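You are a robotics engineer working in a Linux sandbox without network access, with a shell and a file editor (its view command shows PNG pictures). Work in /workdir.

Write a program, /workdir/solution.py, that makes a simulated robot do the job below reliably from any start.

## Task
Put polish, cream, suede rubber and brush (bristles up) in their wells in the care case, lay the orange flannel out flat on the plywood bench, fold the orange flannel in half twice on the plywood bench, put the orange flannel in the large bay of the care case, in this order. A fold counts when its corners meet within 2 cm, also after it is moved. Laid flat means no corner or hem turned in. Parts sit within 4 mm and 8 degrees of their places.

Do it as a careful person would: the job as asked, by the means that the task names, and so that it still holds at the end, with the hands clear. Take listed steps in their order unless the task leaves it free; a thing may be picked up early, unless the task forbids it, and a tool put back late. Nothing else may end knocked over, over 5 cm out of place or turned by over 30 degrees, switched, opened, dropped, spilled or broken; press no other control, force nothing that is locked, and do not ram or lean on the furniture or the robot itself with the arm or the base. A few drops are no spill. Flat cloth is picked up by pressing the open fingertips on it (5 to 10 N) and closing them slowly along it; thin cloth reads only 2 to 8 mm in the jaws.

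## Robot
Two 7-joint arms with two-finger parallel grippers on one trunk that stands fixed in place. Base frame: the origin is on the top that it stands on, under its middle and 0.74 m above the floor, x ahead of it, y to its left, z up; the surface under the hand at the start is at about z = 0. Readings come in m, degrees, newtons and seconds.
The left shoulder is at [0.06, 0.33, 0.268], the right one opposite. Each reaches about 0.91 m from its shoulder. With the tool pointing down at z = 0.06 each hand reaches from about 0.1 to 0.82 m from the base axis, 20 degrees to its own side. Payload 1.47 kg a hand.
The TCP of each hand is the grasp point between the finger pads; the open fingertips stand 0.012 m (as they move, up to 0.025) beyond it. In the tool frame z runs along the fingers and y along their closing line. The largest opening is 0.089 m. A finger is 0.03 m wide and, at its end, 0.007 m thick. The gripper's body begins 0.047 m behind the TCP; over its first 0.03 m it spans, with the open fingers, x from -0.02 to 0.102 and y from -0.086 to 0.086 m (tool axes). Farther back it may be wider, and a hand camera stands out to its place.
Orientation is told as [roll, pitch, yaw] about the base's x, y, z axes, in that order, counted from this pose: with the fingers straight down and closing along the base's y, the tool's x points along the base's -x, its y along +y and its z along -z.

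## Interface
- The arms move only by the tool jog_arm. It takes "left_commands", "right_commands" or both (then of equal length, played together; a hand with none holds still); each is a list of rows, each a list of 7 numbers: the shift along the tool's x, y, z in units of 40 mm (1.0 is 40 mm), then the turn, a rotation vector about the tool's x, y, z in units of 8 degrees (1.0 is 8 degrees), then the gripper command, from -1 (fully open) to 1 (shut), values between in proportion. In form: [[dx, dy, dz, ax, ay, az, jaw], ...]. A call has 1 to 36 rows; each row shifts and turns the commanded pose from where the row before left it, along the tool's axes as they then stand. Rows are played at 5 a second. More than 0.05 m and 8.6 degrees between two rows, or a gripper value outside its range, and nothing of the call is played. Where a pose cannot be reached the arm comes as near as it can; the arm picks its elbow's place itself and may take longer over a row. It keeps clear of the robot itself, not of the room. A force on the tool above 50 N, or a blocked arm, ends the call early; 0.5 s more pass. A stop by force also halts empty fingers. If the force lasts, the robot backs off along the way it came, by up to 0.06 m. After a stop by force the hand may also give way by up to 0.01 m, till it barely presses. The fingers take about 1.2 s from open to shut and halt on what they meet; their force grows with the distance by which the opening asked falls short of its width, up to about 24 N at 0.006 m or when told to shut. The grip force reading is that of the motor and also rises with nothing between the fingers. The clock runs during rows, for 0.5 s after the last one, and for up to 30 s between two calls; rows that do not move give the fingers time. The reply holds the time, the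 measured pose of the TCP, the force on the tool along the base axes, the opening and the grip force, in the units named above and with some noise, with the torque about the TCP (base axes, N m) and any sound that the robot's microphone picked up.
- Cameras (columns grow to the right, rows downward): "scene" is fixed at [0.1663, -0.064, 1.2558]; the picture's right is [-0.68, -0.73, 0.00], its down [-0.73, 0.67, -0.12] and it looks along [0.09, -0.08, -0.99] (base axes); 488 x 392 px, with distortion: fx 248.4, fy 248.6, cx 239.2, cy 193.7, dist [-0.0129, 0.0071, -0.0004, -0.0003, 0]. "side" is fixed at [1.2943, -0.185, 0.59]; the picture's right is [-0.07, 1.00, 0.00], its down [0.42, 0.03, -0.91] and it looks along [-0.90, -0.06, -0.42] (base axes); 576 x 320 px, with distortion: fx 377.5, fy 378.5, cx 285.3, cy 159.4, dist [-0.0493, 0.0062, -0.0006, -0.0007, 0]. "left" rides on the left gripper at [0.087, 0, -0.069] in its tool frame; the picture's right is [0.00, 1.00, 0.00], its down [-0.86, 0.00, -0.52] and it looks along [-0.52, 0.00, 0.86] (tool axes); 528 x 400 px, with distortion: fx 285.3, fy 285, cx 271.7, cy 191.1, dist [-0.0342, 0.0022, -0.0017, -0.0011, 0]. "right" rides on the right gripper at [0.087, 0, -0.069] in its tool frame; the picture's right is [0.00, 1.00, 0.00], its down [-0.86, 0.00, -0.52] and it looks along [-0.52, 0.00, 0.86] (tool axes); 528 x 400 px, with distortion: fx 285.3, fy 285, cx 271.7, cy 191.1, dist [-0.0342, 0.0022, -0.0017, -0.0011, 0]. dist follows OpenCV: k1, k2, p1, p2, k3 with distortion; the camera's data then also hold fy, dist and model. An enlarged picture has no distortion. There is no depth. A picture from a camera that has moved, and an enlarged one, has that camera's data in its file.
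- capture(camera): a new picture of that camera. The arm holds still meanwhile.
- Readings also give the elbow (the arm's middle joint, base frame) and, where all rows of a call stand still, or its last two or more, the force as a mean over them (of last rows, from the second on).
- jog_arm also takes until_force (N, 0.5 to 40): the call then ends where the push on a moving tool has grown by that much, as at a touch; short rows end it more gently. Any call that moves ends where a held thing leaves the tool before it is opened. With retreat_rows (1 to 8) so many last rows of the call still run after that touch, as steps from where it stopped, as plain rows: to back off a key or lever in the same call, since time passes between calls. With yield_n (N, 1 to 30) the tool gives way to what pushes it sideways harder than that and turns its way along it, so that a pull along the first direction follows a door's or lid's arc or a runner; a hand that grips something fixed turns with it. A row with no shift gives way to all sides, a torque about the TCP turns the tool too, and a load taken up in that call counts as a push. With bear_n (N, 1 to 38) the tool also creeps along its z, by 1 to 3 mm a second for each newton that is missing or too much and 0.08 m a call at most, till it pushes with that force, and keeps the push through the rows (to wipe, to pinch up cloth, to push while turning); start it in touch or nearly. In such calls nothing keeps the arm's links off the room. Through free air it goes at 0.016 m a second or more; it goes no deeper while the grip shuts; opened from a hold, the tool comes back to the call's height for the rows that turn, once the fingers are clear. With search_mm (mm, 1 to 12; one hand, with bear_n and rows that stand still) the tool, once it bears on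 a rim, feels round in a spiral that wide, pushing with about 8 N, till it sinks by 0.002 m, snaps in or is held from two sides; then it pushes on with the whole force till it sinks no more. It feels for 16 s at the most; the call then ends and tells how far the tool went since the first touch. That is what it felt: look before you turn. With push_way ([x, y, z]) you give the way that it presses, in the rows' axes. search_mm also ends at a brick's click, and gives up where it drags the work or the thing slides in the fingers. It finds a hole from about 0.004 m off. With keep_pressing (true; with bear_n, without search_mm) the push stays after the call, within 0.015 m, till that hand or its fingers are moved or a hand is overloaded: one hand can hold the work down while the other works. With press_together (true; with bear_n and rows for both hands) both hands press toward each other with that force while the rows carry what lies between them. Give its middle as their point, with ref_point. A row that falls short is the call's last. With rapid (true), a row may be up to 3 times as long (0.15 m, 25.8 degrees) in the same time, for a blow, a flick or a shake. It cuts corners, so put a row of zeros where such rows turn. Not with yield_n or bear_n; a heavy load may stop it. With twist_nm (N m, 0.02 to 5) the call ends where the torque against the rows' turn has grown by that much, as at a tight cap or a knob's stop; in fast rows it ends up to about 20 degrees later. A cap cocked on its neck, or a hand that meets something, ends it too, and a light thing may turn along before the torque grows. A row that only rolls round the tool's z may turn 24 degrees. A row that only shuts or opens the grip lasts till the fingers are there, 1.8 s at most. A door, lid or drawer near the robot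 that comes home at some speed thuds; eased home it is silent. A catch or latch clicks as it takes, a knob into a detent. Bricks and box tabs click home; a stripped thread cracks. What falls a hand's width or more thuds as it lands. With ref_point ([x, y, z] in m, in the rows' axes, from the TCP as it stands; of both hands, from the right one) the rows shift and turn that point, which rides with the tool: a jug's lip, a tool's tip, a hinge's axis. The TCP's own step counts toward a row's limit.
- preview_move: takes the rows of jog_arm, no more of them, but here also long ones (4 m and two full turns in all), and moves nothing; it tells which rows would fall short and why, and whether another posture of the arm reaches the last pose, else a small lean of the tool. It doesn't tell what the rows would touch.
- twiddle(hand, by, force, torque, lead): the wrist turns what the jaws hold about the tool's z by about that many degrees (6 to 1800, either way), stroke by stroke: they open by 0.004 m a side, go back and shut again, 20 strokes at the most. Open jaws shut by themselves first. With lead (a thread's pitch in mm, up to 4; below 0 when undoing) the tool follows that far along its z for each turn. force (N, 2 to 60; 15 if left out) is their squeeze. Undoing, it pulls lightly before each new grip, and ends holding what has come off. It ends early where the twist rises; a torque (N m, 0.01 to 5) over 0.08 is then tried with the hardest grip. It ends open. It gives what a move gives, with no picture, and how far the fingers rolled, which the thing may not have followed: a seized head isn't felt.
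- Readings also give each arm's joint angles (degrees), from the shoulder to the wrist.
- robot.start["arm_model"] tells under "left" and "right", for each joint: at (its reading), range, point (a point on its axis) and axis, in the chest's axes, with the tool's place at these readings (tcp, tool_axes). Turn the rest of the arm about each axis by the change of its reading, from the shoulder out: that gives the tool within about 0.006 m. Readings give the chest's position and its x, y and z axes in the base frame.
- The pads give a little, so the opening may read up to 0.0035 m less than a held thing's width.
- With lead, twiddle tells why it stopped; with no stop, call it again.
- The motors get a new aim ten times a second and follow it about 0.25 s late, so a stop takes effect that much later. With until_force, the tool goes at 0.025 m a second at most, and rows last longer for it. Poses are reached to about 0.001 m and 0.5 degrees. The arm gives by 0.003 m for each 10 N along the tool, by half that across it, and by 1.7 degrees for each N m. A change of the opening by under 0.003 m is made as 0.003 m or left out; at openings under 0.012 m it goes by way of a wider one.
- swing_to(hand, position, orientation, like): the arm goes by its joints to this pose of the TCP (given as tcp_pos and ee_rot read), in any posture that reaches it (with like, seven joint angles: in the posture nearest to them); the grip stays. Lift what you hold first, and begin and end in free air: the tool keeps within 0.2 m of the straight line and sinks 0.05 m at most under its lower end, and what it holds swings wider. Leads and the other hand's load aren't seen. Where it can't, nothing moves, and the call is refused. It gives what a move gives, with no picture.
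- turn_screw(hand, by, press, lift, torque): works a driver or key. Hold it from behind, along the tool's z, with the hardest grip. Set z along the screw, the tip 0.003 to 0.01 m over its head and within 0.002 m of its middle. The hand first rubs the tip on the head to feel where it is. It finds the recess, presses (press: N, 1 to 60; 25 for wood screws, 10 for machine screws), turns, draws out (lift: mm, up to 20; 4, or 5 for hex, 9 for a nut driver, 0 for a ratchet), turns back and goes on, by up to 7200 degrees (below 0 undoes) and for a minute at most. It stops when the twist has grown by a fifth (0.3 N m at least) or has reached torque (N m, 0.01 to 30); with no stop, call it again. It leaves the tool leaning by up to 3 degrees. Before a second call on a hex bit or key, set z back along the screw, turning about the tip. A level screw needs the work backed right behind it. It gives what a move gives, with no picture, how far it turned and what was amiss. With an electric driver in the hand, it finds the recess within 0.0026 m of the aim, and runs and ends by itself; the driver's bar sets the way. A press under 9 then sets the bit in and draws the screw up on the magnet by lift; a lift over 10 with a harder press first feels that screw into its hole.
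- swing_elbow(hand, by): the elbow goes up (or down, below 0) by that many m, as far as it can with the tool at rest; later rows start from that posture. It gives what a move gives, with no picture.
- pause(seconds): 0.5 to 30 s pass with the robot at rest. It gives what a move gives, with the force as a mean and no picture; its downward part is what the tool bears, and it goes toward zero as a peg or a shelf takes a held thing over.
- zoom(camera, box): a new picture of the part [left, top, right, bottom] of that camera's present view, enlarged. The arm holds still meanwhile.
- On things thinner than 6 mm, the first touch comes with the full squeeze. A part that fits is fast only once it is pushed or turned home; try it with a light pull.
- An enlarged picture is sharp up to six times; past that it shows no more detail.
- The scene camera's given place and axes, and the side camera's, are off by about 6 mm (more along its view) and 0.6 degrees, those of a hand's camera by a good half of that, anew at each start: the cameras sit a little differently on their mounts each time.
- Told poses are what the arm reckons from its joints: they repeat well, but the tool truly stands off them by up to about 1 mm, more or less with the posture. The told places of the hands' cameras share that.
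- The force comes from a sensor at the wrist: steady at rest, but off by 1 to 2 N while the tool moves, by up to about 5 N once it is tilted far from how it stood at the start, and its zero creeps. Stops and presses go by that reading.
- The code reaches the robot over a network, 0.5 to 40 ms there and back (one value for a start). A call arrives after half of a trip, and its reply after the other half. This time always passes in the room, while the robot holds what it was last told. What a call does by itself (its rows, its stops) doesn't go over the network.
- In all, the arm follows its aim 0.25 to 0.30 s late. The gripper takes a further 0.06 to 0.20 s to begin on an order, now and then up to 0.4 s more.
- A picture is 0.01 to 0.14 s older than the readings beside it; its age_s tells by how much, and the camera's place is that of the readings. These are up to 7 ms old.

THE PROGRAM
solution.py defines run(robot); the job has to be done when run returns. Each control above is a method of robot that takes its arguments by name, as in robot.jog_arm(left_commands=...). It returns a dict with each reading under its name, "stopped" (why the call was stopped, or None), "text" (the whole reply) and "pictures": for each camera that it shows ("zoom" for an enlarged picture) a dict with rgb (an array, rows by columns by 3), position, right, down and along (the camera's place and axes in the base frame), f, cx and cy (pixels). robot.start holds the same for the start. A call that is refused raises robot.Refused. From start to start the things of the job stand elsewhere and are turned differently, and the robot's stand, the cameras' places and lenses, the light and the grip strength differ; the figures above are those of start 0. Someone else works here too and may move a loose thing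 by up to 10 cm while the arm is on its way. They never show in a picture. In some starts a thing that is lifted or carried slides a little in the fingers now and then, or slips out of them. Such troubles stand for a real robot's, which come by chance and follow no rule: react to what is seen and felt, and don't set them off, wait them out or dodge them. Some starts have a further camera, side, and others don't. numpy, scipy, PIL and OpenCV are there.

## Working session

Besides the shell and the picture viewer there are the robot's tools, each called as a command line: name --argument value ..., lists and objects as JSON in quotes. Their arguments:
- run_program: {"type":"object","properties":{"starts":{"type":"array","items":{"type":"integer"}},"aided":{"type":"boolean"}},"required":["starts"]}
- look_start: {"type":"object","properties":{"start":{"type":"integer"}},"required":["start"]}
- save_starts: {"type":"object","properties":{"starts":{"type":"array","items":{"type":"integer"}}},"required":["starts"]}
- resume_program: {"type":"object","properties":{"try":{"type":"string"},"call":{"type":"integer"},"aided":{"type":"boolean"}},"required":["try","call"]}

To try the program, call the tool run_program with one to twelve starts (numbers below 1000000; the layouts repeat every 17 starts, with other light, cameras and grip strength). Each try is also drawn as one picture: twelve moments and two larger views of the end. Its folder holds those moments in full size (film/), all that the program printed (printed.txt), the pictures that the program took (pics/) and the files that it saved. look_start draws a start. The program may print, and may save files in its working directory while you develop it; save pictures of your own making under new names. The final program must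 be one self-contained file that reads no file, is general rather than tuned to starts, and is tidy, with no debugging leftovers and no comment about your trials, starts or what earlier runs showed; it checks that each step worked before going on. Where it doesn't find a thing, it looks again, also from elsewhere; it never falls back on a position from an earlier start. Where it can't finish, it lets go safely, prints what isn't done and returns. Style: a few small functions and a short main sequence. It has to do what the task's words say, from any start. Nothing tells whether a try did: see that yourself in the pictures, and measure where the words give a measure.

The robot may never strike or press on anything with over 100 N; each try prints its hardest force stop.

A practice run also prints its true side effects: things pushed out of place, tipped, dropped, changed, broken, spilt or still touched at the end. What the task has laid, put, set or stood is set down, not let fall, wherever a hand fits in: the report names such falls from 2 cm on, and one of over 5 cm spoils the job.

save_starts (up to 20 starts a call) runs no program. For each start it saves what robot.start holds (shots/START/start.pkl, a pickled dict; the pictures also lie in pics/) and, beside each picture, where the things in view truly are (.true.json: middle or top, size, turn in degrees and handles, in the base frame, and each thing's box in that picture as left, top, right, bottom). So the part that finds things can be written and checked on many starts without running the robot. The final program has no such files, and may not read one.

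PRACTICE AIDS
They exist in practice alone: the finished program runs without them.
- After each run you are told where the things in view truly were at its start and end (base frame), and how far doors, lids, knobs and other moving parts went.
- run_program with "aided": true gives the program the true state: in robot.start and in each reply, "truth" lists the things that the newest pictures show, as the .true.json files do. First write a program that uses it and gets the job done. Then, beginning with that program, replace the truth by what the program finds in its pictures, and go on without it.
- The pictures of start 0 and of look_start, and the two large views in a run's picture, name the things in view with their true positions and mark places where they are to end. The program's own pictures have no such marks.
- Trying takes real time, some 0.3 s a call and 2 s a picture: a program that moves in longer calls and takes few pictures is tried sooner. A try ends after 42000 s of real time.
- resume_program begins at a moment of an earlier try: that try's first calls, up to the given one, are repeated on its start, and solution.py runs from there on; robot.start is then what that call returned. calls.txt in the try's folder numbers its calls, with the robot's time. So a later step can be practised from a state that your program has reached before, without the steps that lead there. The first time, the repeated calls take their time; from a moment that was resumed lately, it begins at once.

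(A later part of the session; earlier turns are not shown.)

```bash
cd /workdir; cat src/p1.py; cat src/p2.py
```

```text
"""Packs the boot-care case: the four parts into their wells, then the flannel is laid flat,
folded twice and put in the large bay.

A pose is [x, y, z, yaw, lean about x, lean about y, jaw opening] in metres and degrees.
Its yaw is not wrapped, so it also tells how far the wrist is wound.
"""
import itertools
from collections import namedtuple

import cv2
import numpy as np
from scipy import ndimage
from scipy.optimize import least_squares
from scipy.spatial.transform import Rotation

SIDE = {"left": 1, "right": -1}
OPEN = 0.0887
UP = np.array([0.0, 0.0, 1.0])
FINGERS_DOWN = np.diag([-1.0, 1.0, -1.0])


class Unfinished(Exception):
    """A step could not be done."""


class Mishap(Exception):
    """A move or a grip went wrong; the step can be tried again."""


# ---------------------------------------------------------------- geometry

def norm(v):
    return np.linalg.norm(v, axis=-1)


def unit(v):
    return np.asarray(v, float) / np.maximum(norm(v), 1e-12)[..., None]


def heading(degrees):
    a = np.radians(degrees)
    return np.stack([np.cos(a), np.sin(a), 0 * a], -1)


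def bearing(v):
    return np.degrees(np.arctan2(v[1], v[0]))


def wrap(angle, period=360):
    return (angle + period / 2) % period - period / 2


def turn(vector):
    """Rotation matrix of a rotation vector in degrees."""
    return cv2.Rodrigues(np.radians(np.array(vector, float)))[0]


def pose(xyz, yaw, jaw=OPEN, lean=0, toward=0):
    """The fingers point `lean` degrees off the vertical, toward that bearing."""
    return np.array([*xyz, yaw, *(lean * heading(toward - 90))[:2], jaw], float)


def axes(p):
    return turn([p[4], p[5], 0]) @ turn(p[3] * UP) @ FINGERS_DOWN


def pose_of(xyz, tool, jaw):
    hinge = np.cross(-UP, tool[:, 2])
    lean = unit(hinge) * np.degrees(np.arctan2(norm(hinge), -tool[2, 2]))
    return np.array([*xyz, bearing(turn(-lean) @ -tool[:, 0]), *lean[:2], jaw])


def shifted(p, by):
    return np.r_[p[:3] + by, p[3:]]


def drawn_back(p, by):
    return shifted(p, -by * axes(p)[:, 2])


def with_jaw(p, jaw):
    return np.r_[p[:6], jaw]


def tip_length(jaw):
    """How far the fingertips stand beyond the TCP."""
    return np.interp(jaw, [0, .018, .036, .053, .071, OPEN], [.0248, .0256, .0249, .0226, .0189, .0124])


def fingertips(p):
    return p[:3] + axes(p)[:, 2] * tip_length(p[6])


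# ---------------------------------------------------------------- room for the arms

UPPER_ARM, FOREARM = 0.2977, 0.3512
JOINT_LIMITS = np.array([[-120, -38, -175, 10, -150, 12, -168], [120, 110, 175, 176, 150, 170, 168]])  # off the wall
HAND_BALLS = np.array([
    [0, 0, .005, .022], [0, .035, -.04, .035], [0, -.035, -.04, .035], [0, .015, -.09, .045],
    [0, -.015, -.09, .045], [.091, 0, -.083, .024], [.055, 0, -.11, .015], [-.04, 0, -.103, .028],
    [0, 0, -.15, .045], [0, 0, -.2, .045], [0, 0, -.255, .058]])
POST_BALLS = np.array([[x, y, z, radius]
                       for x, y, radius, top in ((.06, .33, .06, .3), (.06, -.33, .06, .3), (0, 0, .055, .7))
                       for z in np.arange(.02, top, .04)])


def posture(hand, p):
    """The joint angles for a pose with the elbow straight up, and the places of wrist, elbow and shoulder."""
    side, tool = SIDE[hand], axes(p)
    shoulder, along = np.array([0.06, 0.33 * side, 0.268]), tool[:, 2]
    heel = p[:3] - 0.247 * along
    forearm = unit((heel - shoulder) * [1, 1, 0]) - 0.5 * UP
    for _ in range(5):
        out = unit(forearm - forearm @ along * along)
        wrist = heel - 0.076 * out
        span, u = norm(wrist - shoulder), unit(wrist - shoulder)
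        v = unit(UP - u[2] * u)
        foot = np.clip((UPPER_ARM**2 + span**2 - FOREARM**2) / (2 * span), -UPPER_ARM, UPPER_ARM)
        upper = foot * u + np.sqrt(UPPER_ARM**2 - foot**2) * v
        line = unit(wrist - shoulder - upper)
        forearm = unit(line + 0.226 * (line @ v * u - line @ u * v))
    outward, across = heading(bearing(u)), heading(bearing(u) + 90)
    guess = p[3] - bearing(heel - shoulder) - 180 * side
    joints = [-side * bearing(u), bearing([upper[2], upper @ outward]) - 10.2, 0,
              22.95 + np.degrees(np.arccos(np.clip(unit(upper) @ line, -1, 1))),
              side * bearing([along @ np.cross(across, forearm), -along @ across]),
              np.degrees(np.arccos(forearm @ along)), side * (guess + wrap(bearing(out @ tool) - guess))]
    return np.array(joints), wrist, shoulder + upper, shoulder


def arm_balls(hand, p):
    """Balls (x, y, z, radius) that cover hand and arm, and the margin to the arm's own limits."""
    joints, wrist, elbow, shoulder = posture(hand, p)
    arm = np.r_[np.linspace(wrist, elbow, 5), np.linspace(elbow, shoulder, 4)[1:]]
    balls = np.r_[np.c_[p[:3] + HAND_BALLS[:, :3] @ axes(p).T, HAND_BALLS[:, 3]], np.c_[arm, [0.06] * 7 + [0.125]]]
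    slack = min((joints - JOINT_LIMITS[0]).min(), (JOINT_LIMITS[1] - joints).min())
    return balls, min(0.002 * slack, 0.642 - norm(wrist - shoulder))


def gap(a, b):
    return (norm(a[:, None, :3] - b[None, :, :3]) - a[:, None, 3] - b[None, :, 3]).min()


def room(poses):
    """Smallest margin (m) of these hands' poses to joint limits, posts, bench and each other."""
    margins, bodies = [], []
    for hand, p in poses.items():
        balls, margin = arm_balls(hand, p)
        bodies.append(balls)
        margins += [margin, gap(balls[:-6], POST_BALLS), (balls[3:, 2] - balls[3:, 3]).min()]
    return min(margins + [gap(a, b) for a, b in itertools.combinations(bodies, 2)])


def way_room(way, parts=3):
    """The same along the straight lines between each hand's poses."""
    paths = {hand: np.concatenate([np.linspace(a, b, parts + 1)[1:] for a, b in zip(poses, poses[1:])])
             for hand, poses in way.items()}
    return min(room(dict(zip(paths, poses))) for poses in zip(*paths.values()))


def wrist_yaws(hand, yaw, period=180):
    """The yaws a whole number of periods from this one that the wrist may have."""
    first = (SIDE[hand] * yaw + 60) % period - 60
    return SIDE[hand] * np.arange(first, 400, period)


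# ---------------------------------------------------------------- the arms

PARK = {"left": pose([0.42, 0.48, 0.22], 180), "right": pose([0.27, -0.69, 0.2], -220)}
AHEAD = {hand: pose([0.5, 0.33 * side, 0.28], 180 * side) for hand, side in SIDE.items()}
TRAVEL_HEIGHT = 0.135


def lifted(p):
    return shifted(p, UP * max(0, TRAVEL_HEIGHT - p[2]))


def row(a, b):
    """The jog_arm row from pose a to pose b."""
    tool = axes(a)
    spin = Rotation.from_matrix(tool.T @ axes(b)).as_rotvec(degrees=True)
    return np.r_[tool.T @ (b[:3] - a[:3]) / 0.04, spin / 8, np.clip(1 - 2 * b[6] / OPEN, -1, 1)].tolist()


def commands(hands, path):
    """The rows of each hand along a path of (step, hand, pose)."""
    return {hand + "_commands": [row(a, b) for a, b in zip(path[:, i], path[1:, i])] for i, hand in enumerate(hands)}


class Arms:
    """Moves the hands through absolute poses and takes their cameras' pictures."""

    def __init__(self, robot):
        self.robot, self.last, self.at, self.holding = robot, robot.start, {}, set()
        self.mount = {hand: np.zeros(6) for hand in SIDE}
        self.cast = {hand: np.zeros(3) for hand in SIDE}
        for hand in SIDE:
            self.at[hand] = self.measured(hand, min(OPEN, self.width(hand)))

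    def measured(self, hand, jaw):
        tool = Rotation.from_euler("xyz", self.last[hand + "_ee_rot"], degrees=True).as_matrix()
        p = pose_of(self.last[hand + "_tcp_pos"], tool @ FINGERS_DOWN, jaw)
        p[3] += 360 * SIDE[hand] * round((self.last[hand + "_joint angles"][6] - posture(hand, p)[0][6]) / 360)
        return p

    def width(self, hand):
        return self.last[hand + "_grip_width"]

    def force(self, hand):
        return np.array(self.last[hand + "_ft_force"])

    def path(self, way, step, degrees):
        """Both hands' poses in even steps from where they are through the poses of the way."""
        path = [np.array([self.at[hand] for hand in way])]
        for goal in np.stack([np.atleast_2d(poses) for poses in way.values()], 1):
            change = goal - path[-1]
            count = np.ceil(max(norm(change[:, :3]).max() / step, norm(change[:, 3:6]).max() / degrees, 1))
            path += list(np.linspace(path[-1], goal, int(count) + 1)[1:])
        return path

    def can_go(self, way):
        """Whether the robot itself finds every pose of the way in reach."""
        try:
            return "every row is in reach" in self.robot.preview_move(**commands(way, np.array(self.path(way, 1, 50))))
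        except self.robot.Refused:
            return False

    def move(self, way, step=0.04, rest=0, **options):
        """Goes straight through the poses given for each hand. False if the robot stopped early or fell short."""
        path = self.path(way, step, 7.5)
        path = np.array(path + [path[-1]] * rest)
        for first in range(0, len(path) - 1, 36):
            piece = path[first:first + 37]
            self.last = self.robot.jog_arm(**commands(way, piece), **options)
            stopped = self.last["stopped"]
            if stopped:
                break
        aims = dict(zip(way, piece[-1]))
        if not (stopped or options) and self.shortfall(aims) > 0.003:
            self.last = self.robot.pause(seconds=1.0)
        for hand, aim in aims.items():
            self.at[hand] = self.measured(hand, aim[6])
        return not stopped and (bool(options) or self.shortfall(aims) < 0.025)

    def shortfall(self, aims):
        return max(norm(aim[:3] - self.last[hand + "_tcp_pos"]) for hand, aim in aims.items())

    def feel(self, hand, force, radius_mm):
        """Bears down on a rim and feels round for the hole."""
        p = self.at[hand]
        self.last = self.robot.jog_arm(**{hand + "_commands": [row(p, p)] * 3}, bear_n=force, search_mm=radius_mm,
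                                       push_way=(-axes(p)[2]).tolist())
        self.at[hand] = self.measured(hand, p[6])

    def is_at(self, hand, p):
        return norm((self.at[hand] - p)[:3]) < 0.008 and norm((self.at[hand] - p)[3:6]) < 5

    def swing(self, hand, p):
        """Takes a hand through free air to a pose, with the elbow up. False if it does not get there."""
        if not self.is_at(hand, p):
            angles = Rotation.from_matrix(axes(p) @ FINGERS_DOWN).as_euler("xyz", degrees=True)
            try:
                self.last = self.robot.swing_to(hand=hand, position=p[:3].tolist(), orientation=angles.tolist(),
                                                like=posture(hand, p)[0].tolist())
            except self.robot.Refused:
                return False
            self.at[hand] = self.measured(hand, self.at[hand][6])
        return self.is_at(hand, p)

    def park(self, hand):
        return self.swing(hand, PARK[hand]) or self.swing(hand, AHEAD[hand]) and self.swing(hand, PARK[hand])

    def travel(self, goals):
        """Takes hands up, across and down to these poses; an idle hand parks. False if they can't get there."""
        free = [hand for hand in SIDE if hand not in self.holding]
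        low = {hand: lifted(self.at[hand]) for hand in free if self.at[hand][2] < TRAVEL_HEIGHT - 0.01}
        if low and not self.move(low):
            return False
        for parked in [[hand for hand in free if hand not in goals]] + [free] * (len(goals) == 2):
            if all(map(self.park, parked)) and all(self.swing(hand, lifted(p)) for hand, p in goals.items()):
                rest = {hand: p for hand, p in goals.items() if p[2] < TRAVEL_HEIGHT or p[6] != self.at[hand][6]}
                return not rest or self.can_go(rest) and self.move(rest)
        return False

    def picture(self, hand, at=None, half=0.1):
        """A picture from a hand's camera, enlarged to `half` metres round the point `at` if given."""
        if at is None:
            picture = self.robot.capture(camera=hand)["pictures"][hand]
        else:
            tool, whole = axes(self.at[hand]), self.robot.start["pictures"].get(hand)
            whole = whole or self.picture(hand)
            seen = (at - eye(self.at[hand])) @ tool @ EYE_AXES
            middle = whole["f"] * seen[:2] / seen[2] + [whole["cx"], whole["cy"]]
            size = np.array(whole["rgb"].shape[1::-1])
            reach = size / 2 * min(1, whole["f"] * half / seen[2] / (size[1] / 2))
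            middle = np.clip(middle, reach, size - reach)
            box = np.r_[middle - reach, middle + reach].round().astype(int).tolist()
            picture = self.robot.zoom(camera=hand, box=box)["pictures"]["zoom"]
        return dict(remounted(picture, self.mount[hand]), cast=self.cast[hand])


# ---------------------------------------------------------------- cameras

EYE = np.array([0.087, 0, -0.069])
EYE_AXES = np.array([[0, -0.857, -0.515], [1, 0, 0], [0, -0.515, 0.857]])


def eye(p):
    return p[:3] + axes(p) @ EYE


def remounted(picture, error):
    """The picture with its camera shifted (m) and turned (degrees) along its own axes."""
    frame = np.c_[picture["right"], picture["down"], picture["along"]]
    right, down, along = (frame @ turn(error[3:])).T
    return dict(picture, position=picture["position"] + frame @ error[:3], right=right, down=down, along=along)


def lens(picture):
    matrix = [[picture["f"], 0, picture["cx"]], [0, picture.get("fy", picture["f"]), picture["cy"]], [0, 0, 1]]
    return np.array(matrix, float), np.array(picture.get("dist", np.zeros(5)), float)


def project(picture, points):
    matrix, (k1, k2, p1, p2, k3) = lens(picture)
    offset = points - picture["position"]
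    depth = np.maximum(offset @ picture["along"], 1e-3)
    x, y = offset @ picture["right"] / depth, offset @ picture["down"] / depth
    r = np.minimum(x * x + y * y, 2.5)
    bent = [x * k + 2 * p1 * x * y + p2 * (r + 2 * x * x), y * k + p1 * (r + 2 * y * y) + 2 * p2 * x * y]
    return np.stack(bent, -1) * np.diag(matrix)[:2] + matrix[:2, 2]


def on_plane(picture, pixels, z):
    """Where the rays through these pixels meet the level plane at height z."""
    pixels = np.asarray(pixels, float)
    flat = cv2.undistortPoints(pixels.reshape(-1, 1, 2), *lens(picture)).reshape(pixels.shape)
    rays = flat[..., :1] * picture["right"] + flat[..., 1:] * picture["down"] + picture["along"]
    return picture["position"] + rays * (z - picture["position"][2]) / np.minimum(rays[..., 2:], -1e-3)


def colours(picture, blur=1.2):
    """Per pixel: log(red/green), log(green/blue) and log(green), less the camera's colour cast."""
    logs = np.log(cv2.GaussianBlur(picture["rgb"].astype("f4"), (0, 0), blur) + 4)
    red, green, blue = np.moveaxis(logs, -1, 0)
    return np.stack([red - green, green - blue, green]) - picture["cast"][:, None, None].astype("f4")


def from_above(picture, middle, half, pitch):
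    """The picture as a map of the level square round `middle`, and each map pixel's place."""
    steps = np.arange(-half, half, pitch)
    places = middle + np.dstack([*np.meshgrid(steps, steps), np.zeros((len(steps),) * 2)])
    pixels = project(picture, places).astype("f4")
    return dict(picture, rgb=cv2.remap(picture["rgb"], pixels, None, cv2.INTER_LINEAR)), places


def smoothed(mask, close, clear):
    """The mask without gaps narrower than `close` pixels and specks narrower than `clear`."""
    for operation, size in ((cv2.MORPH_CLOSE, close), (cv2.MORPH_OPEN, clear)):
        disc = cv2.getStructuringElement(cv2.MORPH_ELLIPSE, (int(size) | 1,) * 2)
        mask = cv2.morphologyEx(mask.astype("u1"), operation, disc)
    return mask > 0


def blobs(mask, least=30):
    """The mask's connected pieces, largest first."""
    labels, count = ndimage.label(mask)
    sizes = np.bincount(labels.ravel(), minlength=count + 1)[1:]
    return [labels == i + 1 for i in np.argsort(-sizes)[:8] if sizes[i] >= least]


def border(mask):
    """The outer edge of a mask's largest piece as an index, in order round it."""
    contours, _ = cv2.findContours(mask.astype("u1"), cv2.RETR_EXTERNAL, cv2.CHAIN_APPROX_NONE)
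    return tuple(max(contours, key=len)[:, 0, ::-1].T)


def rectangle(points):
    """The rectangle that best fits an outline: (x, y, yaw of the long side) and its two sides."""
    def misfit(box):
        local = (points[:, :2] * 1000 - box[:2]) @ turn(box[2] * UP)[:2, :2]
        return (np.abs(local) - box[3:] / 2).max(1)

    centre, size, yaw = cv2.minAreaRect(points[:, :2].astype("f4") * 1000)
    x, y, yaw, *size = least_squares(misfit, np.r_[centre, yaw, size], loss="cauchy").x
    return np.array([x / 1000, y / 1000, wrap(yaw + 90 * (size[0] < size[1]), 180)]), np.sort(size)[::-1] / 1000


def view_pose(at, yaw, height, slant):
    """The camera looks at a point from this height, `slant` degrees off the vertical."""
    p = pose([0, 0, 0], yaw, OPEN, 20 - slant, yaw + 180)
    sight = heading(yaw) * np.tan(np.radians(slant)) - UP
    return shifted(p, at - sight * height - axes(p) @ EYE)


def views(arms, at, height, half=None, hands=SIDE, slants=(-28, -15, 15, 28)):
    """Yields pictures of a point from one handy place after another, each well apart from the last."""
    options = [(hand, view_pose(at, yaw, height, slant))
               for hand in hands for yaw in wrist_yaws(hand, 0, 20) for slant in slants]
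    others = {**PARK, **{hand: arms.at[hand] for hand in arms.holding}}
    options = [(min(0.04, room({**others, hand: p})), hand, p) for hand, p in options if hand not in arms.holding]
    options = [(margin + 0.2 * min(0, SIDE[hand] * p[1] + 0.08), hand, p) for margin, hand, p in options if margin > 0]
    while options:
        _, hand, p = max(options, key=lambda o: o[0] - 0.02 * norm((o[2] - arms.at[o[1]])[:3])
                         - 0.00005 * norm((o[2] - arms.at[o[1]])[3:6]))
        if arms.travel({hand: p}):
            yield arms.picture(hand, at if half else None, half)
            options = [o for o in options if norm(eye(o[2]) - eye(p)) > 0.45 * height]
        else:
            options = [o for o in options if o[1] != hand or norm((o[2] - p)[:3]) > 0.05 or abs(o[2][3] - p[3]) > 45]
```

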